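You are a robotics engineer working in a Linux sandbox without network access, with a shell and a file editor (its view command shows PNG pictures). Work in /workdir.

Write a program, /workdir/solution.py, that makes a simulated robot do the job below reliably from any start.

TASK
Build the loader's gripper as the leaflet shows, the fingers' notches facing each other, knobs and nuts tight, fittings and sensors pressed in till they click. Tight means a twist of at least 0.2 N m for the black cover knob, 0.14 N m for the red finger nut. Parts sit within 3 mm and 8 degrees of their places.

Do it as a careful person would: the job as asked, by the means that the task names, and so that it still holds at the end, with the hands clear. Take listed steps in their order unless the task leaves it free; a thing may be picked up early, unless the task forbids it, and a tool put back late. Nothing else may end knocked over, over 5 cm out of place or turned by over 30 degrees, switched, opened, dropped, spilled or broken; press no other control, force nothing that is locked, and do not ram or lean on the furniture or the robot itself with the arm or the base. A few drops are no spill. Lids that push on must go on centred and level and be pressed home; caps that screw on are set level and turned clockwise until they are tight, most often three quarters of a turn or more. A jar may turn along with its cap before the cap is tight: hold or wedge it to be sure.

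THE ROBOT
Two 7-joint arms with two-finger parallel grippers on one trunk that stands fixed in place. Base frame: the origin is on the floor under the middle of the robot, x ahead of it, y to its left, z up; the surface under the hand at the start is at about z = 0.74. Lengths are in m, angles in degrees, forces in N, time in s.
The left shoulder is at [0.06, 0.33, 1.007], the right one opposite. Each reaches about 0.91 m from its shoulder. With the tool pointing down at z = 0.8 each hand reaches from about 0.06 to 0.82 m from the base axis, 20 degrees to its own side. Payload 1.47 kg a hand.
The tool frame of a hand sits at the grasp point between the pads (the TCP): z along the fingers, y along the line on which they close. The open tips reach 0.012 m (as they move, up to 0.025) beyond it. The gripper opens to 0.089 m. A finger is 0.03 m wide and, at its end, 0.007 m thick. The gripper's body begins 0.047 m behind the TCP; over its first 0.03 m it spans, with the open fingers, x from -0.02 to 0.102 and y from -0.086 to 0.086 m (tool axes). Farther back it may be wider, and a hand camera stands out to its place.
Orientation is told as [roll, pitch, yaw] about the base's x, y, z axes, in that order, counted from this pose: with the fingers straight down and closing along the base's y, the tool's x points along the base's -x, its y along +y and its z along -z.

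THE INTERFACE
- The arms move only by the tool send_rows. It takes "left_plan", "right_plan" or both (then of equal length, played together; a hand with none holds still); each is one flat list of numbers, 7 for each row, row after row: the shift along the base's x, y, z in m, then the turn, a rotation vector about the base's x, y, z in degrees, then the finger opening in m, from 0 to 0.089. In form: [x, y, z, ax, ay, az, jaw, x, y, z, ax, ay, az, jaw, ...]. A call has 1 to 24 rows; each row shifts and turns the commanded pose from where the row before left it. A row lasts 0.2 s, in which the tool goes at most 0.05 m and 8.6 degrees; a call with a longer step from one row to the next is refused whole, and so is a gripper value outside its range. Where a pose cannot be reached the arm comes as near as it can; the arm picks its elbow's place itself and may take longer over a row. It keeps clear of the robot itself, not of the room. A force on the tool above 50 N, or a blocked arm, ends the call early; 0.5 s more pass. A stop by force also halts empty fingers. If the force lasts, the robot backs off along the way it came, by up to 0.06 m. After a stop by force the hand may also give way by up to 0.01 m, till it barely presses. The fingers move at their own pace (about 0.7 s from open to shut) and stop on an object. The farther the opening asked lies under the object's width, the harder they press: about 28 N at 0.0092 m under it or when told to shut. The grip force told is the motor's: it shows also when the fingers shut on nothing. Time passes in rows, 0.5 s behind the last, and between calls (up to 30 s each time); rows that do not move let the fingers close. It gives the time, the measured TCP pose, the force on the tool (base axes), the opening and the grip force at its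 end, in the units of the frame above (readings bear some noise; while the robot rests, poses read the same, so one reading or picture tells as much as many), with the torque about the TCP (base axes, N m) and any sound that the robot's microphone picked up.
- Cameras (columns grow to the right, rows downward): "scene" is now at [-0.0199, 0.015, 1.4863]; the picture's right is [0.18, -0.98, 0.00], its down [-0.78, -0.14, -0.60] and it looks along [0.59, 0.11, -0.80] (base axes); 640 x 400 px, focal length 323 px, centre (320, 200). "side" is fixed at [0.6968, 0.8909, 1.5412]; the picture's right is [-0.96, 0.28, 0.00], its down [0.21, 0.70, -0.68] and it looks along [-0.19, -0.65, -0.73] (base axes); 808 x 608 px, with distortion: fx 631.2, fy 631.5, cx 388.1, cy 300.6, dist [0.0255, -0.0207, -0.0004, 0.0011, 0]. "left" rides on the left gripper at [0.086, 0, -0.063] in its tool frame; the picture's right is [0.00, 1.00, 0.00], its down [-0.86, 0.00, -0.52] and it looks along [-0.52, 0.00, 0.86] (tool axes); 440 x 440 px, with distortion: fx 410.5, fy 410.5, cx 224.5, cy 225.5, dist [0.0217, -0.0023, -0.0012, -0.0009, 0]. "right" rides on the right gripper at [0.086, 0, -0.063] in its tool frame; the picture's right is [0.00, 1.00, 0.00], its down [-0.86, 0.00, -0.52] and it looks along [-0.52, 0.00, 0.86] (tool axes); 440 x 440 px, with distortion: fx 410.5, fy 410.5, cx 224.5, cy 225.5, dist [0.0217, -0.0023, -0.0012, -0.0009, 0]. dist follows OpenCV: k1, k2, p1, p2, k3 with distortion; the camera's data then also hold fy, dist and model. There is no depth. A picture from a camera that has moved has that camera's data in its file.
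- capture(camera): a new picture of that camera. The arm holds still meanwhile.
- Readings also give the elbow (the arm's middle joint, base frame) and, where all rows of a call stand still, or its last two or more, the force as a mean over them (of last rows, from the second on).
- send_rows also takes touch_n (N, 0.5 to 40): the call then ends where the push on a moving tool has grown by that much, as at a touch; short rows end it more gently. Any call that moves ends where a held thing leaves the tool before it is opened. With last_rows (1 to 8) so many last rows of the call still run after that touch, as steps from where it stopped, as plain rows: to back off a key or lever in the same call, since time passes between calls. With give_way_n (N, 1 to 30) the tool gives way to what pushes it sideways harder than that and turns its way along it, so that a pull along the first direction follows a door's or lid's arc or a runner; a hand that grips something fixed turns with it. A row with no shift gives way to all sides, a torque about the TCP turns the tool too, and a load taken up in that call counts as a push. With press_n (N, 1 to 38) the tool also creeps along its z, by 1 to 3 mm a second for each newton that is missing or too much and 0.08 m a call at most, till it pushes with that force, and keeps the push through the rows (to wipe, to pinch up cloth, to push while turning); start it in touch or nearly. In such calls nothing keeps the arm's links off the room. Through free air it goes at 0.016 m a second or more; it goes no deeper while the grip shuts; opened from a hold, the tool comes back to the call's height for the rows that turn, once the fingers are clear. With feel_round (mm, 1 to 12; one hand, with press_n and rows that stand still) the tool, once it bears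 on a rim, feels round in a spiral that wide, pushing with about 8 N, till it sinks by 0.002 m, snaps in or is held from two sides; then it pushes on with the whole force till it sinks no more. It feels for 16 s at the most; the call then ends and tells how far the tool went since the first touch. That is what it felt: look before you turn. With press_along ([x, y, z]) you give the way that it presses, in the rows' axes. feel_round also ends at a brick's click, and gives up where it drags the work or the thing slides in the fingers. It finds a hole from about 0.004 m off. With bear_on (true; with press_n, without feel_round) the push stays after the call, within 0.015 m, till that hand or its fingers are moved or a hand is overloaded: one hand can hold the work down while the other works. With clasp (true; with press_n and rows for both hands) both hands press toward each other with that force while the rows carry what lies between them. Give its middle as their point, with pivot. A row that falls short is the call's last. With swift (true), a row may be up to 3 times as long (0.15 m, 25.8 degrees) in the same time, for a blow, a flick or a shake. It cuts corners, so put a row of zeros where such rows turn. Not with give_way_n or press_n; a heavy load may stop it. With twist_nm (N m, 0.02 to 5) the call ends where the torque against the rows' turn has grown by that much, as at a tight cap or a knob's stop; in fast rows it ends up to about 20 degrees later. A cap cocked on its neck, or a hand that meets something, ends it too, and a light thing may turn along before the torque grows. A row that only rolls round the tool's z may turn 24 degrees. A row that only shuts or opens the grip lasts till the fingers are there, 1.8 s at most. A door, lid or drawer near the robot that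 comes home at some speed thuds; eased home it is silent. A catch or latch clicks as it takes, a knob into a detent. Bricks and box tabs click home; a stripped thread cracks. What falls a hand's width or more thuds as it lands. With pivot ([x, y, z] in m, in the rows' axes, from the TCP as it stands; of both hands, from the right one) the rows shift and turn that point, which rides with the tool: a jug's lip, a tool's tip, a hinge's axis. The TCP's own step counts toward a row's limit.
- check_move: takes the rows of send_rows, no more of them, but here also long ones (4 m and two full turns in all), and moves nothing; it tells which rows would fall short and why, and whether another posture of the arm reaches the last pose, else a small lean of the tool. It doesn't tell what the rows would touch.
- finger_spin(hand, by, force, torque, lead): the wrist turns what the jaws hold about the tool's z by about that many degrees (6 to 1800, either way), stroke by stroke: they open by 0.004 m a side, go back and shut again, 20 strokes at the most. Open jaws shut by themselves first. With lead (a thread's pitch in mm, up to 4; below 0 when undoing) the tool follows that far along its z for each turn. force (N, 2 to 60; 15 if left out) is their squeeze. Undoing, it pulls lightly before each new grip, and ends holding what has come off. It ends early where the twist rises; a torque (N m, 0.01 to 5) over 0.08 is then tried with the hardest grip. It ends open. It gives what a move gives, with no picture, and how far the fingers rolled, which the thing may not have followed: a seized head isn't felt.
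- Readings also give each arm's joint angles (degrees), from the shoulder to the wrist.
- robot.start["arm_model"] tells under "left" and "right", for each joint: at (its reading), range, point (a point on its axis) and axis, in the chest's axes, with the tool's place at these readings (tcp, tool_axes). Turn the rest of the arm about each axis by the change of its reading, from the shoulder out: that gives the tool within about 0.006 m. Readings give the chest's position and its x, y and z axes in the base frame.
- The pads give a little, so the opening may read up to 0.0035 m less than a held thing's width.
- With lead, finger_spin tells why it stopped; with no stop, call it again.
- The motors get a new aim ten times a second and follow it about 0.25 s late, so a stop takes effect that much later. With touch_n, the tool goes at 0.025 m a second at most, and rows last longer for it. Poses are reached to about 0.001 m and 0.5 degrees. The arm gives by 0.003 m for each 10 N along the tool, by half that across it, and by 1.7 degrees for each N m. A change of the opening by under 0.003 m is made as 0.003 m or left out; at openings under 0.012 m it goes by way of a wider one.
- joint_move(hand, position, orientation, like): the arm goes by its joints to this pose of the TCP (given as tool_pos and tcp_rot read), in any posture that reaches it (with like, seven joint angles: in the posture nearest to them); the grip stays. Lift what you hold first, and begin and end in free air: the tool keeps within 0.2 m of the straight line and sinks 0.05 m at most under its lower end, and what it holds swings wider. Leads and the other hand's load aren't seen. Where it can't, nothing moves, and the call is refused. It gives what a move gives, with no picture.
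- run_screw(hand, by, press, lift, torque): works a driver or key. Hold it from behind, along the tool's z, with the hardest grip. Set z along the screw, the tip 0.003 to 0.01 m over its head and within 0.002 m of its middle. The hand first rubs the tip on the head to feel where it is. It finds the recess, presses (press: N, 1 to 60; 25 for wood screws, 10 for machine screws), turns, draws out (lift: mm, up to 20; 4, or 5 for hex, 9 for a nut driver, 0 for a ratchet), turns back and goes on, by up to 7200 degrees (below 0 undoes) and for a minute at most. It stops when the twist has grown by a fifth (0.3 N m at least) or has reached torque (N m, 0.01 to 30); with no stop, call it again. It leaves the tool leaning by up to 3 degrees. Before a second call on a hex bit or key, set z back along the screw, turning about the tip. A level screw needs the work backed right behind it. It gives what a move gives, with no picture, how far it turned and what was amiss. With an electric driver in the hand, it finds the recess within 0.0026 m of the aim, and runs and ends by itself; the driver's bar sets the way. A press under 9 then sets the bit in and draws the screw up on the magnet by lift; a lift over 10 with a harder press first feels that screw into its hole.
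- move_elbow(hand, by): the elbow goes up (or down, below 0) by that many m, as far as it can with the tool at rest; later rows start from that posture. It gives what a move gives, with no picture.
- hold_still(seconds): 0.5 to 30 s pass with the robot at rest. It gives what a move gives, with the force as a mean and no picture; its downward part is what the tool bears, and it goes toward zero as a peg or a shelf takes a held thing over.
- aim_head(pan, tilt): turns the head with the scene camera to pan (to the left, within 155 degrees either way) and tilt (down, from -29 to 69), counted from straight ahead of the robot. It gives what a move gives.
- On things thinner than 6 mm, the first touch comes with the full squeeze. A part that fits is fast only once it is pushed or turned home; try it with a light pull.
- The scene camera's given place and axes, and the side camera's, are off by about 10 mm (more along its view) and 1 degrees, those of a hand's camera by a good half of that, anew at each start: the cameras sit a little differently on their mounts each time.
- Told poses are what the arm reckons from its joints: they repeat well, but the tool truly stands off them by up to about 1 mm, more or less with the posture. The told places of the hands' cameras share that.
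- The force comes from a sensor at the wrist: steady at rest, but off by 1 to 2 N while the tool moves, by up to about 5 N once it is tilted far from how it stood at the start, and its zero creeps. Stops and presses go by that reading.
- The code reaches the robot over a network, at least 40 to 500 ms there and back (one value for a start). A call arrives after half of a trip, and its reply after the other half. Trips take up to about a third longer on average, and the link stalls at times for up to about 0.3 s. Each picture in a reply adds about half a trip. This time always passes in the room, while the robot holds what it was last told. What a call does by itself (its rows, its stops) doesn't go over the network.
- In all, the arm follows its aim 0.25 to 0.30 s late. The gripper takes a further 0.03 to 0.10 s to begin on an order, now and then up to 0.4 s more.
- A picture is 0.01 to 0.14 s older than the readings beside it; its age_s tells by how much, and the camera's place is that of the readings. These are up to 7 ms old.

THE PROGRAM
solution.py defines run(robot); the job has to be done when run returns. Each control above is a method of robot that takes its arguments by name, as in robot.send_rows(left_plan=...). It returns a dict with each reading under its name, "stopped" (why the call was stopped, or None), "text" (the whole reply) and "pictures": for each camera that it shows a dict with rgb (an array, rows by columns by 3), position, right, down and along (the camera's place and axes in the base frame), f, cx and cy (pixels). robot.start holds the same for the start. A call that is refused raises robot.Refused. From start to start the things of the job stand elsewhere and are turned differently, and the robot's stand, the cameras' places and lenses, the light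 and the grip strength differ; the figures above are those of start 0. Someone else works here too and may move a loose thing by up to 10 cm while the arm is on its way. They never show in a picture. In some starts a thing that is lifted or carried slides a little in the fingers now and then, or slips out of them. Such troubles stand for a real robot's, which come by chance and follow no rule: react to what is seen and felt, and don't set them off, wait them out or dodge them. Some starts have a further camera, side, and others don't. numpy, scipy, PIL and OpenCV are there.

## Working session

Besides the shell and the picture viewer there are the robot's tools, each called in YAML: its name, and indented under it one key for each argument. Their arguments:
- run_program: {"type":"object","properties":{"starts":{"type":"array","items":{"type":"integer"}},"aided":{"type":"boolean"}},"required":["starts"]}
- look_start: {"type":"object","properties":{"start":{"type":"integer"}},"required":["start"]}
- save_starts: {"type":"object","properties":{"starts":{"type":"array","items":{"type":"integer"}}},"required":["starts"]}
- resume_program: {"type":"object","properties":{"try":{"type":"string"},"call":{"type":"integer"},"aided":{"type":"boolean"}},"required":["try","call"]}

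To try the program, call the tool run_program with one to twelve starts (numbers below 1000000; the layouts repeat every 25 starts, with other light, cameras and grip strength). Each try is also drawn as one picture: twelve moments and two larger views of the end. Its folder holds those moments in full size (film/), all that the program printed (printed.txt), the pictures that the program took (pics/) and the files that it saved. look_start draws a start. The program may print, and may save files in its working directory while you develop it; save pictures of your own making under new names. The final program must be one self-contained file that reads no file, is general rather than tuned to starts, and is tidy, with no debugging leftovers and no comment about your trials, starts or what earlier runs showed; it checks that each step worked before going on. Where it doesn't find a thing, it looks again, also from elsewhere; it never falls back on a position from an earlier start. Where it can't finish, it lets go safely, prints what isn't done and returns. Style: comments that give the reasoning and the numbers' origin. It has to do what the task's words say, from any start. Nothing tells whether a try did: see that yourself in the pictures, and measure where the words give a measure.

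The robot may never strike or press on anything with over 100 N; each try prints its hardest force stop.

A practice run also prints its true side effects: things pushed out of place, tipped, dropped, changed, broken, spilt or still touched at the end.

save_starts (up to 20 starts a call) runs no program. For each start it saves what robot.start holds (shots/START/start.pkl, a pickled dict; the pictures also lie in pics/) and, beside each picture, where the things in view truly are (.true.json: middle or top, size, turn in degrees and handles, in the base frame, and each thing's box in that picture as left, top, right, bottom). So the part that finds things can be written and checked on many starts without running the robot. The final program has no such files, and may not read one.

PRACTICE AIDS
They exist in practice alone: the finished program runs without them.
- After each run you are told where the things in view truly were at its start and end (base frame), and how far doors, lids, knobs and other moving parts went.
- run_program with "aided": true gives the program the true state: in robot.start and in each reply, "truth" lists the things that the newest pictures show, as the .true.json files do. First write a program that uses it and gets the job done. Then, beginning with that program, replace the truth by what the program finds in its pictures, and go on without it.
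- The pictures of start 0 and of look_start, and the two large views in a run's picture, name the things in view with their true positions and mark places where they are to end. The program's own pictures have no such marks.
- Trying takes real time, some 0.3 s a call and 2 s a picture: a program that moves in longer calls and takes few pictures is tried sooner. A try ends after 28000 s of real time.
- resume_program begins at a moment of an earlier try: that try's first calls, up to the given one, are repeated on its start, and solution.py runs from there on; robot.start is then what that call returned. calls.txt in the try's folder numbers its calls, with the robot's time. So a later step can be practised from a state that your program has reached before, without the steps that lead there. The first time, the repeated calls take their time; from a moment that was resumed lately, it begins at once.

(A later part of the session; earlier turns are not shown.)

```bash
cd /workdir && tail -8 runs/009_start0/log.txt | cut -c1-220; grep -v "seen\| pic " runs/009_start4/log.txt | tail -62 | cut -c1-200
```

```text
      body [ 835.8179 -663.8432  743.6467] -89.94 0.3046 0.1223
    #28 t=59.5 r 13  [ 569.5  152.6 1013.5] [0.3, 31.0, -179.9] e [-0.1  0.4  0.2] F [ 0.   0.  -0.4] Mz 0 w 0.0887 [ 45  31   7  76 -33  57  64]
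    #29 pic right
      body [624.0775 156.0808 744.3082] 0.002942 0.9968 0.8921
sighting right 0.8907
    #30 t=64.2 r 9  [611.4 154.7 928.7] [0.1, 14.9, -114.9] e [0.2 0.1 0.1] F [ 0.1  0.3 -0.2] Mz 0 w 0.0887 [ 25  50  28  57 -17  62 -18]
    #31 pic right
sighting right 0.8376
    #11 t=17.5 l 8  [ 379.6   59.4 1062. ] [0.2, 30.9, -179.9] e [-0.1 -0.6  0.3] F [0.7 0.2 1.1] Mz -0.01 w 0.0888 [ 33 -29  15 137 -20  51  57]
    #13 t=19.4 l 5  [ 380.2  279.6 1061.1] [0.3, 30.9, -180.0] e [ 0.5 -0.4 -0.6] F [0.6 0.5 1. ] Mz 0 w 0.0888 [ 26 -58 -10 155 -22  54  27]
    #15 t=21.3 l 5  [ 379.4  500.1 1061.3] [0.2, 30.9, 179.9] e [-0.3  0.1 -0.4] F [0.6 0.6 1.5] Mz -0.01 w 0.0888 [ 18 -61 -40 147 -32  57  -4]
    #16 t=24.0 l joints [-28. -44.  -7. 148.  15.  51. -42.] [ 379.9  499.9 1061.6] [-0.1, 30.9, 180.0] e [ 0.2 -0.1 -0.1] F [0.6 0.2 1. ] Mz 0 w 0.0888 [-28 -44  -8 148  15  50 -41]
    #18 t=26.7 r 8  [ 709.8 -500.1 1060.9] [0.1, 30.7, 179.8] e [ 0.1 -0.1 -0.8] F [ 0.2  0.1 -0.3] Mz 0 w 0.0888 [-19  17   2  92  11  42 -23]
    #20 t=28.6 r 5  [ 709.3 -280.7 1061.3] [0.2, 30.9, 179.9] e [-0.4 -0.7 -0.4] F [-0.1 -0.7 -0.3] Mz 0.05 w 0.0888 [ 1 12  5 99 -6 39  9]
    #22 t=30.5 r 5  [ 709.9  -61.  1061.5] [0.1, 30.9, 180.0] e [ 0.2 -1.  -0.2] F [ 0.4 -0.1  0. ] Mz 0 w 0.0888 [ 21  25   6  80 -21  49  36]
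    #24 t=33.2 r 8  [ 379.3  -60.  1061.1] [-0.2, 31.1, 180.0] e [-0.4 -0.  -0.6] F [0.1 0.1 0.2] Mz 0 w 0.0888 [ 33 -29  15 137 -20  51  57]
    #26 t=35.3 r 5  [ 379.6 -279.9 1060.9] [-0.3, 31.0, 179.9] e [-0.1  0.1 -0.8] F [-0.2  0.  -0.1] Mz 0.01 w 0.0888 [ 26 -58 -10 155 -22  54  27]
      body [952.2859 -13.6365 730.241 ] 1.308 0.3263 0.4106
      body [676.4766  -1.9862 741.5968] -0.5135 0.8473 0.7846
      body [914.6629  25.9994 746.9861] -178.4 0.3622 0.4384
      body [674.2487  10.889  740.945 ] 0.06844 0.8135 0.8073
    #28 t=58.8 r 10  [ 618.4   10.6 1012.8] [0.0, 31.2, 180.0] e [-0.4 -0.3 -0.5] F [-0.2  0.1 -0.2] Mz 0 w 0.0888 [ 32  17   4  97 -28  43  53]
      body [674.1269  10.2795 740.7003] 0.1249 0.998 0.8577
sighting right 0.8569
    #30 t=64.3 r 10  [660.5  14.1 928.6] [-0.1, 15.2, -115.1] e [ 0.1  0.8 -0. ] F [ 0.3 -0.1  0.1] Mz 0.02 w 0.0888 [ 12  39  22  75  -5  56 -34]
sighting right 0.3988
    #32 t=68.8 r 16  [671.6 -16.4 925.9] [-0.2, 5.1, 115.0] e [-0.3 -0.1  0.1] F [0.  0.1 0. ] Mz 0.01 w 0.0888 [32 51 -8 48  1 81 92]
sighting right 0.4304
    #34 t=73.9 r 16  [ 380.4 -500.1 1061.2] [0.2, 31.1, -179.8] e [ 0.7 -0.1 -0.5] F [0.  0.1 0. ] Mz 0 w 0.0888 [ -8 -48 -23 149  -4  49 -27]
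    #35 t=78.2 l 14  [ 618.5   11.6 1013.2] [-0.2, 31.0, 179.9] e [-0.3  0.7 -0.1] F [0.6 0.5 1.1] Mz -0.03 w 0.0888 [ -1  19  40  99 -42  47  59]
      body [676.671   -2.9699 741.0776] -0.5379 0.9874 0.8418
sighting left 0.8365
    #37 t=82.7 l 10  [671.6  38.2 925.8] [0.1, 5.0, -114.8] e [-0.3  0.2  0. ] F [0.1 0.3 0. ] Mz 0 w 0.0888 [ 14  50  26  54 -25  81 102]
sighting left 0.2999
    #39 t=88.0 l 17  [671.9 -16.4 926. ] [-0.1, 4.9, 115.2] e [ 0.  -0.1  0.2] F [0.1 0.2 0.1] Mz 0 w 0.0888 [  9  58  46  49 -36  81 -23]
sighting left 0.4158
calibration [ 0.15   -8.3712  0.     -0.3127 -3.5976  2.0123  1.0075 -0.0507 -0.2781 -0.2938  3.6011 -2.0113  0.6653 -0.2653  0.6301  0.3687] rms [0.0004 0.0004]
stock 
  body 1.00 [659.   3. 772.] -0 
  cover 0.65 [774. 294. 757.] 110 
  fitting 0.55 [ 855. -286.  748.] -146 
  fitting 0.58 [ 614. -190.  748.] 27 
  knob 0.49 [464. 216. 748.] -4 
  knob 0.49 [544. 308. 748.] 15 
  notched finger 0.90 [586. 185. 747.] -20 
  notched finger 0.89 [506.  -3. 747.] -26 
  nut 0.81 [ 831. -455.  748.] 0 
  nut 0.83 [ 632. -254.  748.] 0 
  pinion 0.88 [833. -72. 754.] 0 
  rack 0.72 [631. 339. 768.] -32 
  rack 0.80 [479. 127. 768.] -5 
  riser 0.81 [ 699. -370.  746.] 37 
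  riser 0.78 [ 614. -334.  746.] 23 
  sensor 0.52 [ 696. -167.  748.] 33 
  sensor 0.50 [ 907. -364.  748.] -133 
  wooden holder 0.60 [ 755. -276.  749.] 89
STEP pinion at #40 real 93
    #41 t=106.9 l 16  [ 379.5  499.  1061.7] [-0.1, 31.2, 180.0] e [-0.2 -1.  -0. ] F [0.9 0.7 0.5] Mz -0.04 w 0.0888 [-56 -45  14 147  37  59 -58]
    #42 t=108.3 l joints [-28. -44.  -7. 148.  15.  51. -42.] [ 379.7  499.8 1061.8] [-0.1, 31.0, 180.0] e [ 0.  -0.2  0.1] F [0.9 0.6 1.2] Mz -0.03 w 0.0888 [-28 -44  -7 148  15  50 -42]
    #43 t=113.4 r 17  [792.1 -72.6 863.2] [0.1, 30.9, -179.9] e [ 0.1 -0.7  0.1] F [-0.2 -0.1  0. ] Mz 0.01 w 0.0888 [ 35  52 -21  72   7  30  21]
  plan right True 6.322 30 [0.6744 0.0025 0.7762] 0.029
    #45 t=115.8 r 4  [791.7 -72.2 927.7] [0.1, 31.0, -179.9] e [-0.3 -0.3  0.4] F [-0.5  0.1 -0.1] Mz 0 w 0.0888 [ 36  48 -24  68   8  37  20]
    #46 t=119.4 r 19  [ 806.   -61.2 1023.6] [-26.2, -3.5, 107.2] e [-22.2  14.3 -29.8] F [ 0.  -0.1  0.1] Mz 0.01 w 0.0284 [ 23  64 -24  20  26  72  89] right hand out of reach, approached as far as 
TROUBLE pinion the right arm fell short
    #47 t=121.3 r 9  [ 806.1  -63.8 1025.3] [-26.2, -2.3, 107.9] e [13.6 -2.6 28.6] F [ 0.  -0.1  0. ] Mz 0.01 w 0.0888 [ 23  61 -17  25  18  69  88] right hand out of reach, approached as far as the 
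TROUBLE pinion the right arm fell short
    #48 t=122.7 r 9  [ 805.9  -64.7 1026.2] [-26.2, -1.3, 109.0] e [13.4 -3.5 28.5] F [ 0.  -0.1  0. ] Mz 0.01 w 0.0888 [ 23  61 -17  24  17  70  87] right hand out of reach, approached as far as the 
TROUBLE pinion the right arm fell short
    #49 t=124.4 r 9  [ 805.7  -66.  1025.9] [-26.0, -0.3, 109.4] e [13.2 -4.8 22.9] F [ 0.4  0.4 -0.3] Mz 0 w 0.0888 [ 23  60 -14  25  13  69  87] right hand out of reach, approached as far as the arm
TROUBLE pinion the right arm fell short
```

```bash
cd /workdir && wc -l src/*.py && cat src/05_dev.py src/10_base.py src/20_shape.py
```

```text
   31 src/05_dev.py
   91 src/10_base.py
  143 src/20_shape.py
  138 src/25_parts.py
  123 src/30_view.py
  186 src/40_see.py
  197 src/50_scene.py
  169 src/60_arm.py
  168 src/70_plan.py
  434 src/80_job.py
 1680 total
import numpy as np, pickle, time, os  #DEV
_LOG = []  #DEV
def log(*a):  #DEV
    if not _LOG: _LOG.append(open('log.txt', 'a') if not os.path.exists('/workdir/src') or os.getcwd() != '/workdir' else __import__('sys').stdout)  #DEV
    with np.printoptions(precision=4, suppress=True, linewidth=250): _LOG[0].write(' '.join(f'{v:.4g}' if isinstance(v, float) else str(v) for v in a) + '\n'); _LOG[0].flush()  #DEV
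def log_reply(arm, n, options):  #DEV
    r = arm.reply; known = ('left_', 'right_', 'chest', 'head', 't:', 'left joints', 'right joints')  #DEV
    extra = [l[:110] for l in r['text'].split('\n') if not l.startswith(known)]  #DEV
    log(f"    #{getattr(arm.robot, '_n', 0)} t={r['t']} {arm.hand[0]} {n} {options if len(options) else ''}", (arm.tool[:3, 3] * 1000).round(1), r[arm.hand + '_tcp_rot'], 'e', ((arm.tool - arm.aim)[:3, 3] * 1000).round(1), 'F', arm.force, 'Mz', arm.moment[2], 'w', arm.width, arm.joints.round().astype(int), *extra)  #DEV
def log_view(arm, view):  #DEV
    view.number = getattr(arm.robot, '_n', 0); log(f"    #{view.number} pic {arm.hand}")  #DEV
    with open('views.pkl', 'ab') as f: pickle.dump(dict(n=view.number, hand=arm.hand, tool=arm.tool, width=arm.width, mount=arm.mount, told=view.told), f)  #DEV
def log_fit(view, kind, T):  #DEV
    with open('fits.pkl', 'ab') as f: pickle.dump((view.number, kind.name, T), f)  #DEV
DEV = dict(state=None, stop=None)  #DEV
def dev_save(job, step):  #DEV
    log(f"STEP {step.name} at #{getattr(job.robot, '_n', 0)} real {time.time() - _T0:.0f}")  #DEV
    sc = job.scene; st = dict(arms=[dict(mount=a.mount, aim=a.aim, jaw=a.jaw, tool=a.tool, joints=a.joints, kin=vars(a.kinematics)) for a in job.arms], relief=np.round(sc.relief * 1000).astype(np.int16), mat=sc.mat,  #DEV
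        things=[(t.kind.name, t.pose, t.merit, t.fixed, [s.thing for s in job.steps].index(t) if t in [s.thing for s in job.steps] else -1) for t in sc.things])  #DEV
    open(f"state{job.steps.index(step)}.z", 'wb').write(__import__('zlib').compress(pickle.dumps(st)))  #DEV
    if DEV['stop'] == job.steps.index(step): raise Trouble('dev stop')  #DEV
def dev_restore(job):  #DEV
    if not DEV['state']: return False  #DEV
    st = pickle.loads(__import__('zlib').decompress(DEV['state'])); kinds = {k.name: k for k in globals().values() if isinstance(k, Kind)}  #DEV
    for a, d in zip(job.arms, st['arms']): a.mount, a.aim, a.jaw = d['mount'], d['aim'], d['jaw']; vars(a.kinematics).update(d['kin'])  #DEV
    sc = job.scene = Scene(st['things'][0][1]); sc.relief = st['relief'] / 1000; sc.mat = st['mat']  #DEV
    for name, T, merit, fixed, i in st['things'][1:]:  #DEV
        t = Thing(kinds[name], T, merit); t.fixed = fixed; sc.things.append(t)  #DEV
        if i >= 0: job.steps[i].thing = t  #DEV
    return True  #DEV
_T0 = time.time()  #DEV
import functools
import itertools

import cv2
import numpy as np
from scipy import ndimage, optimize
from scipy.spatial.transform import Rotation

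MM = 0.001
UP = np.array([0.0, 0.0, 1.0])
DOWN_TOOL = np.diag([-1.0, 1.0, -1.0])  # tool axes at roll = pitch = yaw = 0
HANDS = ("left", "right")


class Trouble(Exception):
    """A step did not work out; the caller looks again and retries."""


# --------------------------------------------------------------------------
# Poses: 4 x 4 matrices, metres; angles in degrees
# --------------------------------------------------------------------------

def turn(vector):
    return Rotation.from_rotvec(vector, degrees=True).as_matrix()


def turn_vector(matrix):
    return Rotation.from_matrix(matrix).as_rotvec(degrees=True)


def pose(position=(0, 0, 0), axes=None):
    T = np.eye(4)
    T[:3, 3] = position
    if axes is not None:
        T[:3, :3] = axes
    return T


def flat_pose(x, y, z, yaw=0.0):
    return pose((x, y, z), turn((0, 0, yaw)))


def inverse(T):
    return pose(-T[:3, :3].T @ T[:3, 3], T[:3, :3].T)


def apply(T, points):
    return np.asarray(points, float) @ T[:3, :3].T + T[:3, 3]


def shifted(T, shift):
    return pose(T[:3, 3] + shift, T[:3, :3])


def raised(poses, height):
    higher = np.array(poses)
    higher[..., 2, 3] += height
    return higher


def nudged(T, six):
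    """T shifted (mm) and turned (degrees) along its own axes."""
    return T @ pose(np.asarray(six[:3]) * MM, turn(six[3:]))


def yaw_of(T):
    return np.degrees(np.arctan2(T[1, 0], T[0, 0]))


def wrap(angle, period=360.0):
    return (angle + period / 2) % period - period / 2


def unit(v):
    return v / np.linalg.norm(v, axis=-1, keepdims=True)


def apart(A, B):
    """Distance and angle between two poses."""
    return (np.linalg.norm(A[:3, 3] - B[:3, 3]),
            np.linalg.norm(turn_vector(A[:3, :3] @ B[:3, :3].T)))


def tool_axes(yaw, pitch=0.0, roll=0.0):
    """Pitch above 0 raises the camera's side of the hand."""
    return Rotation.from_euler("xyz", (roll, pitch, yaw), degrees=True).as_matrix() @ DOWN_TOOL


def tilt_of(tools):
    """How far tool poses lean from pointing straight down."""
    return np.degrees(np.arccos(np.clip(-tools[..., 2, 2], -1, 1)))


# --------------------------------------------------------------------------
# Shapes: stacks of prisms and cylinders, given in mm
# --------------------------------------------------------------------------

COLOURS = ("none", "any", "mat", "grey", "light", "dark", "red", "orange", "brass", "blue", "wood")


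def rect(x0, x1, y0, y1):
    return np.array([[x0, y0], [x1, y0], [x1, y1], [x0, y1]], float)


def square(side):
    return rect(-side / 2, side / 2, -side / 2, side / 2)


def polar(radii, angles):
    a = np.radians(angles)
    return np.c_[radii * np.cos(a), radii * np.sin(a)]


def in_polygon(corners, x, y):
    inside = np.zeros(x.shape, bool)
    for (ax, ay), (bx, by) in zip(corners, np.roll(corners, -1, 0)):
        if ay != by:
            inside ^= ((ay > y) != (by > y)) & (x < ax + (y - ay) * (bx - ax) / (by - ay))
    return inside


class Solid:
    """A prism (corners) or a cylinder (centre and radius) along z; without a colour, a hole."""

    def __init__(self, outline, radius, z0, z1, colour):
        self.outline, self.radius, self.colour = outline, radius, colour
        low, high = (outline.min(0), outline.max(0)) if radius is None else (outline - radius, outline + radius)
        self.low, self.high = np.r_[low, z0], np.r_[high, z1]

    def contains(self, points):
        x, y, z = np.moveaxis(points, -1, 0)
        (x0, y0, z0), (x1, y1, z1) = self.low, self.high
        hit = (z > z0) & (z < z1) & (x > x0) & (x < x1) & (y > y0) & (y < y1)
        if self.radius is None:
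            hit[hit] = in_polygon(self.outline, x[hit], y[hit])
        else:
            hit[hit] = np.hypot(x[hit] - self.outline[0], y[hit] - self.outline[1]) < self.radius
        return hit


class Shape:
    """A solid, and points along those of its edges that show in a picture.

    `show` names the edges to use: t(op), b(ottom) and s(ides).
    """

    def __init__(self, step=1.5):
        self.step = step
        self.colour = "light"
        self.solids = []
        self.points = np.zeros((0, 3))
        self.tangents = np.zeros((0, 3))
        self.limbs = []

    def paint(self, colour):
        """Sets the colour of the solids that follow."""
        self.colour = colour
        return self

    def count(self, length):
        return max(1, int(round(length / self.step)))

    def add_edge(self, points, tangents):
        self.points = np.r_[self.points, points * MM]
        self.tangents = np.r_[self.tangents, np.broadcast_to(tangents, points.shape)]

    def line(self, a, b):
        a, b = np.array(a, float), np.array(b, float)
        n = self.count(np.linalg.norm(b - a))
        self.add_edge(a + np.outer((np.arange(n) + 0.5) / n, b - a), unit(b - a))
        return self

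    def ring(self, radius, z, at=(0, 0)):
        n = max(12, self.count(2 * np.pi * radius))
        spokes = polar(1.0, np.arange(n) * 360 / n)
        self.add_edge(np.c_[at + radius * spokes, np.full(n, z)],
                      np.c_[-spokes[:, 1], spokes[:, 0], np.zeros(n)])
        return self

    def prism(self, corners, z0, z1, show="t", hole=False):
        self.solids.append(Solid(corners * MM, None, z0 * MM, z1 * MM, None if hole else self.colour))
        for a, b in zip(corners, np.roll(corners, -1, 0)):
            for key, z in (("t", z1), ("b", z0)):
                if key in show:
                    self.line((*a, z), (*b, z))
            if "s" in show:
                self.line((*a, z0), (*a, z1))
        return self

    def cylinder(self, radius, z0, z1, show="t", hole=False, at=(0, 0)):
        centre = np.array(at, float) * MM
        self.solids.append(Solid(centre, radius * MM, z0 * MM, z1 * MM, None if hole else self.colour))
        for key, z in (("t", z1), ("b", z0)):
            if key in show:
                self.ring(radius, z, at)
        if "s" in show:
            n = self.count(z1 - z0)
            self.limbs.append((centre, radius * MM, (z0 + (z1 - z0) * (np.arange(n) + 0.5) / n) * MM))
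        return self

    def edges(self, eye):
        """Edge points and tangents; the outline of a cylinder depends on the eye."""
        points, tangents = [self.points], [self.tangents]
        for centre, radius, heights in self.limbs:
            to_eye = eye[:2] - centre
            bearing = np.degrees(np.arctan2(to_eye[1], to_eye[0]))
            half = np.degrees(np.arccos(min(1.0, radius / np.linalg.norm(to_eye))))
            for xy in centre + polar(radius, [bearing - half, bearing + half]):
                points.append(np.c_[np.tile(xy, (len(heights), 1)), heights])
                tangents.append(np.tile(UP, (len(heights), 1)))
        return np.concatenate(points), np.concatenate(tangents)

    def contains(self, points):
        inside = np.zeros(points.shape[:-1], bool)
        for solid in self.solids:
            inside = inside | solid.contains(points) if solid.colour else inside & ~solid.contains(points)
        return inside

    def bounds(self):
        solids = [solid for solid in self.solids if solid.colour]
        return np.array([np.min([s.low for s in solids], 0), np.max([s.high for s in solids], 0)])

    def skin(self, step):
        """Points of a grid that lie just under the surface, and their colours."""
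        faces = np.array([(s.low + 0.1 * MM, s.high - 0.1 * MM) for s in self.solids if s.colour]).reshape(-1, 3)
        spans = [np.union1d(np.arange(at.min(), at.max(), step), at) for at in faces.T]
        grid = np.stack(np.meshgrid(*spans, indexing="ij"), -1)
        inside = self.contains(grid)
        points = grid[inside & ~ndimage.binary_erosion(inside)]
        colours = np.zeros(len(points), int)
        for solid in self.solids:
            if solid.colour:
                colours[solid.contains(points)] = COLOURS.index(solid.colour)
        return points, colours
```

```bash
cd /workdir && cat src/25_parts.py src/30_view.py
```

```text
# --------------------------------------------------------------------------
# The kit. Sizes (mm) were measured in close-ups of the hand cameras; as edges
# are bevelled, they are the sizes at which the edges show.
# --------------------------------------------------------------------------

def toothed(count, root, tip, root_half, tip_half):
    """Outline of a gear or star; a tooth's half-widths are shares of the pitch."""
    angles = np.add.outer(np.arange(count), [-root_half, -tip_half, tip_half, root_half]) * 360 / count
    return polar(np.tile([root, tip, tip, root], count), angles.ravel())


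def spins(step):
    return [pose(axes=turn((0, 0, angle))) for angle in np.arange(0, 360, step)]


def with_flips(turns, thickness):
    """Adds the same turns for a flat part lying on its other face."""
    return turns + [T @ pose((0, 0, thickness * MM), turn((180, 0, 0))) for T in turns]


class Rest:
    """A way to lie on a level surface: how the part is tipped, and after what yaw it looks the same."""

    def __init__(self, tip=(0, 0, 0), period=360, lift=0.0):
        self.axes, self.period, self.lift = turn(tip), period, lift * MM


class Grip:
    """Where the pads go: the middle of the gripped faces, the bearings of the closing line
    in the part's xy plane, the width, and how far the tips reach past the middle."""

    def __init__(self, middle, bearings, width, depth, cost=0.0):
        self.middle, self.width, self.depth = np.array(middle) * MM, width * MM, depth * MM
        self.lines = np.c_[polar(1.0, np.array(bearings, float)), np.zeros(len(bearings))]
        self.cost = cost


class Kind:
    """`alike` lists the poses, relative to a place, that all count as sitting in that place."""

    def __init__(self, name, shape, rests, grips=(), alike=(np.eye(4),)):
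        self.name, self.shape, self.rests, self.grips, self.alike = name, shape, rests, grips, alike
        low, high = shape.bounds()
        self.middle, self.radius = (low + high) / 2, np.linalg.norm(high - low) / 2
        self.grain = float(np.clip(self.radius / 55, 0.7 * MM, 2 * MM))
        self.skin, self.colours = shape.skin(self.grain)

    def lying(self, rest, x, y, level, yaw):
        """The pose of the part at rest on that level, its middle over (x, y)."""
        middle = rest.axes @ self.middle
        foot = (self.skin @ rest.axes[2]).min() - 0.1 * MM
        return flat_pose(x, y, level + rest.lift, yaw) @ pose((-middle[0], -middle[1], -foot), rest.axes)


def body_shape():
    """Origin on the table under the pin; the manifold lies toward -x."""
    shape = Shape(2.5).paint("grey").prism(rect(-71.6, 41.6, -134.6, 134.6), 0, 7.6)
    for x, y in itertools.product((-62, 32), (-125, 125)):
        shape.cylinder(5.1, 7, 9.7, at=(x, y))
    shape.prism(rect(-66.85, -29, -99.9, 99.9), 7, 30, "").prism(rect(-29.8, 29.8, -114.7, 114.7), 7, 47.7)
    shape.line((-66.85, -99.9, 30), (-66.85, 99.9, 30))
    shape.prism(rect(-23.66, 23.66, -70.14, 70.14), 36.2, 47.71, "tb", hole=True)
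    shape.step = 1.0
    for side in (-1, 1):
        shape.line((-66.85, side * 99.9, 30), (-30, side * 99.9, 30))
        shape.cylinder(5.07, 18, 30.01, hole=True, at=(-50, side * 26))
        shape.cylinder(6.3, 18, 30.01, hole=True, at=(-50, side * 80))
        shape.cylinder(3.92, 47, 62, "s", at=(0, side * 98)).cylinder(2.96, 62, 63.2, at=(0, side * 98))
    return shape.cylinder(4.05, 36, 57, "s").cylinder(3.03, 57, 58.2)


def rack_shape():
    """Origin under the post; the toothed bar runs toward -x."""
    corners = np.array([(13.6, -22.67), (13.6, 22.67), (-87.7, 22.67), (-87.7, 12.35), (-13.6, 12.35), (-13.6, -22.67)])
    shape = Shape(1.2).prism(corners, 0, 11.3, "")
    for i in (0, 1, 2, 4, 5):  # the toothed side gives no straight edge
        shape.line((*corners[i], 11.3), (*corners[(i + 1) % 6], 11.3))
    shape.prism(rect(-10.66, 10.66, -11.1, 11.1), 11, 19.5).prism(square(13.52), 19, 44.5, "ts")
    return shape.cylinder(2.97, 44, 54, "s").cylinder(2.0, 54, 55)


def cover_shape():
    shape = Shape(2.0).prism(rect(-112.8, 112.8, -29.1, 29.1), 0, 6).cylinder(9, -1, 6.01, hole=True)
    for side in (-1, 1):
        shape.prism(rect(side * 37.6, side * 68.3, -11.75, 11.75), -1, 6.01, hole=True)
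        shape.cylinder(4.4, -1, 6.01, hole=True, at=(side * 98, 0))
    return shape


def plug_shape(colour, radius):
    """The 12 mm plug of a sensor or fitting, with its chamfered end at the origin."""
    return Shape(0.8).paint(colour).cylinder(radius - 0.9, 0, 1.3, "b").cylinder(radius, 1.2, 12.3, "s")


ON_SIDE, UPSIDE_DOWN = (0, 90, 0), (180, 0, 0)
ALL_ROUND = range(0, 180, 15)
FINGER_OUTLINE = np.array([(13.7, 19.76), (-38.6, 19.76), (-38.6, 19), (-19.75, 0),
                           (-38.6, -19), (-38.6, -19.76), (13.7, -19.76)])

BODY = Kind("body", body_shape(), [Rest()])
HOLDER = Kind("wooden holder", Shape(2.5).paint("wood").prism(rect(-95, 95, -19, 19), 0, 18), [Rest(period=180)])
TRESTLE = Kind("trestle", Shape().paint("wood").prism(rect(-80, -30, -28, 28), 0, 14).prism(rect(30, 80, -28, 28), 0, 14), [])
PINION = Kind(
    "pinion",
    Shape(0.8).paint("brass").prism(toothed(14, 9, 11.6, 0.36, 0.13), 0, 11.2, "")
    .cylinder(8.44, 11, 27.7, "ts").cylinder(4.4, -1, 27.71, hole=True),
    [Rest(period=0)], [Grip((0, 0, 21), ALL_ROUND, 17, 7)], spins(15))
RACK = Kind("rack", rack_shape(), [Rest()], [Grip((0, 0, 34), (0, 90), 14, 11)])
COVER = Kind(
    "cover", cover_shape(), [Rest(period=180, lift=14), Rest(period=180)],  # on its trestle, or flat
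    [Grip((0, 0, 3), (90,), 58.5, 5)], with_flips(spins(180), 6))
KNOB = Kind(
    "knob",
    Shape(0.8).paint("dark").cylinder(10, 0, 5, "").prism(toothed(8, 12.1, 15, 0.38, 0.125), 4.5, 15.6)
    .cylinder(4.22, -1, 15.61, hole=True),
    [Rest(period=45)], [Grip((0, 0, 10), np.arange(22.5, 180, 45), 28.5, 5.5)], spins(15))
RISER = Kind(
    "riser", Shape(0.8).paint("blue").prism(square(25.3), 0, 11.6, "tbs").prism(square(15.45), -1, 11.61, hole=True),
    [Rest(period=90)], [Grip((0, 0, 6), (0, 90), 26, 4)], with_flips(spins(90), 11.6))
FINGER = Kind(
    "notched finger", Shape(1.0).prism(FINGER_OUTLINE, 0, 14).prism(square(15.07), -1, 14.01, hole=True),
    [Rest()], [Grip((-6, 0, 7), (90,), 40, 4.5)], with_flips(spins(360), 14))
NUT = Kind(
    "nut",
    Shape(0.8).paint("red").cylinder(9.2, 0, 4.5, "").cylinder(11.75, 4, 15.8, "ts").cylinder(3.6, -1, 15.81, hole=True),
    [Rest(period=0)], [Grip((0, 0, 10), ALL_ROUND, 24, 5.5)], spins(15))
SENSOR = Kind(
    "sensor",
    plug_shape("grey", 5.97).cylinder(5.53, 35, 42.3, "ts").paint("orange").cylinder(8.49, 12.15, 36, "tbs"),
    [Rest(ON_SIDE)], [Grip((0, 0, 28), (90,), 17, 7)], spins(10))
FITTING = Kind(
    "fitting",
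    plug_shape("brass", 4.72).prism(polar(9.4, np.arange(30, 360, 60)), 12.2, 24.75, "tbs")
    .paint("blue").cylinder(6.8, 24.7, 30.85, "ts"),
    [Rest(ON_SIDE)], [Grip((0, 0, 22), (90,), 18.8, 6.5)], spins(10))
LOOSE_KINDS = (PINION, RACK, COVER, KNOB, RISER, FINGER, NUT, SENSOR, FITTING)


# --------------------------------------------------------------------------
# Pictures, and fitting the edges of a shape to them
# --------------------------------------------------------------------------

class View:
    """A picture of a hand's camera, taken with the tool at `tool` and the fingers at `width`."""

    def __init__(self, picture, mount, tool, width):
        u, _, vt = np.linalg.svd(np.array([picture["right"], picture["down"], picture["along"]], float).T)
        self.told = pose(picture["position"], u @ vt)
        self.tool, self.width = tool, width
        self.focal = np.array([picture["f"], picture.get("fy", picture["f"])])
        self.centre = np.array([picture["cx"], picture["cy"]])
        self.dist = np.array(picture.get("dist", np.zeros(5)), float)
        self.rgb = np.ascontiguousarray(picture["rgb"])
        # The square root evens out contrast between dark and bright parts.
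        self.tone = cv2.GaussianBlur(np.sqrt(self.rgb.astype(np.float32) * 255), (0, 0), 0.6)
        self.remount(mount)

    def remount(self, mount):
        """`mount` corrects the camera's told pose."""
        self.pose = self.told @ mount
        fingers = np.zeros(self.rgb.shape[:2], np.uint8)
        for box in finger_boxes(self.width):
            pixels = self.project(apply(self.tool, box_corners(box)))
            cv2.fillConvexPoly(fingers, cv2.convexHull(np.round(pixels).astype(np.int32)), 1)
        self.blocked = grown(fingers, 2)  # the pixels behind the hand's own fingers

    @property
    def eye(self):
        return self.pose[:3, 3]

    def masks(self):
        return colour_masks(self.rgb)

    def project(self, points, camera=None):
        local = apply(inverse(self.pose if camera is None else camera), points)
        xy = np.clip(local[..., :2] / np.maximum(local[..., 2:], 0.01), -1.5, 1.5)
        x, y = xy[..., 0], xy[..., 1]
        k1, k2, p1, p2, k3 = self.dist
        r2 = x * x + y * y
        gain = 1 + r2 * (k1 + r2 * (k2 + r2 * k3))
        bent = np.stack([x * gain + 2 * p1 * x * y + p2 * (r2 + 2 * x * x),
                         y * gain + 2 * p2 * x * y + p1 * (r2 + 2 * y * y)], -1)
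        return bent * self.focal + self.centre

    def on_level(self, pixels, z):
        """Where the rays through these pixels meet the level z."""
        K = np.array([[self.focal[0], 0, self.centre[0]], [0, self.focal[1], self.centre[1]], [0, 0, 1]])
        xy = cv2.undistortPoints(np.asarray(pixels, float).reshape(-1, 1, 2), K, self.dist).reshape(-1, 2)
        rays = np.c_[xy, np.ones(len(xy))] @ self.pose[:3, :3].T
        return self.eye + rays * ((z - self.eye[2]) / np.minimum(rays[:, 2:], -0.01))

    def shows(self, pixels, border=3):
        height, width = self.blocked.shape
        u, v = np.moveaxis(np.round(pixels).astype(int), -1, 0)
        inside = (u >= border) & (u < width - border) & (v >= border) & (v < height - border)
        return inside & ~self.blocked[np.clip(v, 0, height - 1), np.clip(u, 0, width - 1)]

    def sample(self, image, pixels):
        pixels = pixels.astype(np.float32)
        return cv2.remap(image, pixels[..., 0], pixels[..., 1], cv2.INTER_LINEAR, borderMode=cv2.BORDER_REPLICATE)


RAY_STEPS = np.r_[np.arange(0.7, 8, 0.8), np.arange(8, 70, 2.5)] * MM


def visible_edges(view, shape, T, others=()):
    """Edge points of the shape at pose T that the view shows, with their normals in the picture."""
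    eye = apply(inverse(T), view.eye)
    points, tangents = shape.edges(eye)
    pixels = view.project(apply(T, points))
    along = view.project(apply(T, points + tangents * MM)) - pixels
    seen = view.shows(pixels) & (np.linalg.norm(along, axis=1) > 0.25)
    rays = points[seen, None] + unit(eye - points[seen])[:, None] * RAY_STEPS[:, None]
    hidden = shape.contains(rays).any(1)
    for other, other_pose in others:
        hidden |= other.contains(apply(inverse(other_pose) @ T, rays)).any(1)
    seen[seen] = ~hidden
    return seen, points[seen], pixels[seen], unit(along[seen][:, ::-1] * (1, -1))


def find_edges(view, pixels, normals, reach):
    """For each point, the offset along its normal to the likeliest edge, and a weight of 0 to 1."""
    if not len(pixels):
        return np.zeros(0), np.zeros(0)
    offsets = np.arange(-np.ceil(reach) - 1.5, np.ceil(reach) + 2, 0.5)
    lines = pixels[:, None] + normals[:, None] * offsets[:, None]
    sideways = normals[:, None, ::-1] * (1, -1)
    profile = sum(view.sample(view.tone, lines + k * sideways) for k in (-1, 0, 1)) / 3
    slope = np.linalg.norm(profile[:, 2:] - profile[:, :-2], axis=2)
    offsets = offsets[1:-1]
    before, middle, after = slope[:, :-2], slope[:, 1:-1], slope[:, 2:]
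    # Grain gives slopes of about 2, a faint edge 6 and a plain one over 20.
    strength = middle ** 2 / (middle ** 2 + 7.0 ** 2)
    merit = (middle >= before) * (middle > after) * strength * middle ** 0.3
    merit *= np.exp(-0.5 * (offsets[1:-1] / (0.7 * reach)) ** 2)
    rows, best = np.arange(len(pixels)), merit.argmax(1)
    a, b, c = before[rows, best], middle[rows, best], after[rows, best]
    found = offsets[1:-1][best] + 0.25 * np.clip((a - c) / np.minimum(a - 2 * b + c, -1e-6), -1, 1)
    clear = view.shows(pixels + normals * found[:, None])
    return found, strength[rows, best] * (merit[rows, best] > 0) * clear


def tip_reach(width):
    """How far the fingertips stand beyond the TCP: they swing on links 55 mm long."""
    return (np.sqrt(55.0 ** 2 - (width / MM / 2 - 9) ** 2) - 29.8) * MM


def finger_boxes(width):
    """(low, high) corners, in the tool frame, of the boxes that make up the two fingers."""
    tip, pad = tip_reach(width) / MM, width / MM / 2
    boxes = [((-15.5, pad, tip - 42), (15.5, pad + 7, tip)),
             ((-10, pad + 7, tip - 42), (10, pad + 14, tip - 10)),
             ((-14, pad + 2, tip - 56), (14, pad + 21, tip - 37))]
    return [np.array(box) * (1, side, 1) * MM for box in boxes for side in (-1, 1)]


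def box_corners(box):
    return np.array(list(itertools.product(*box.T)))
```

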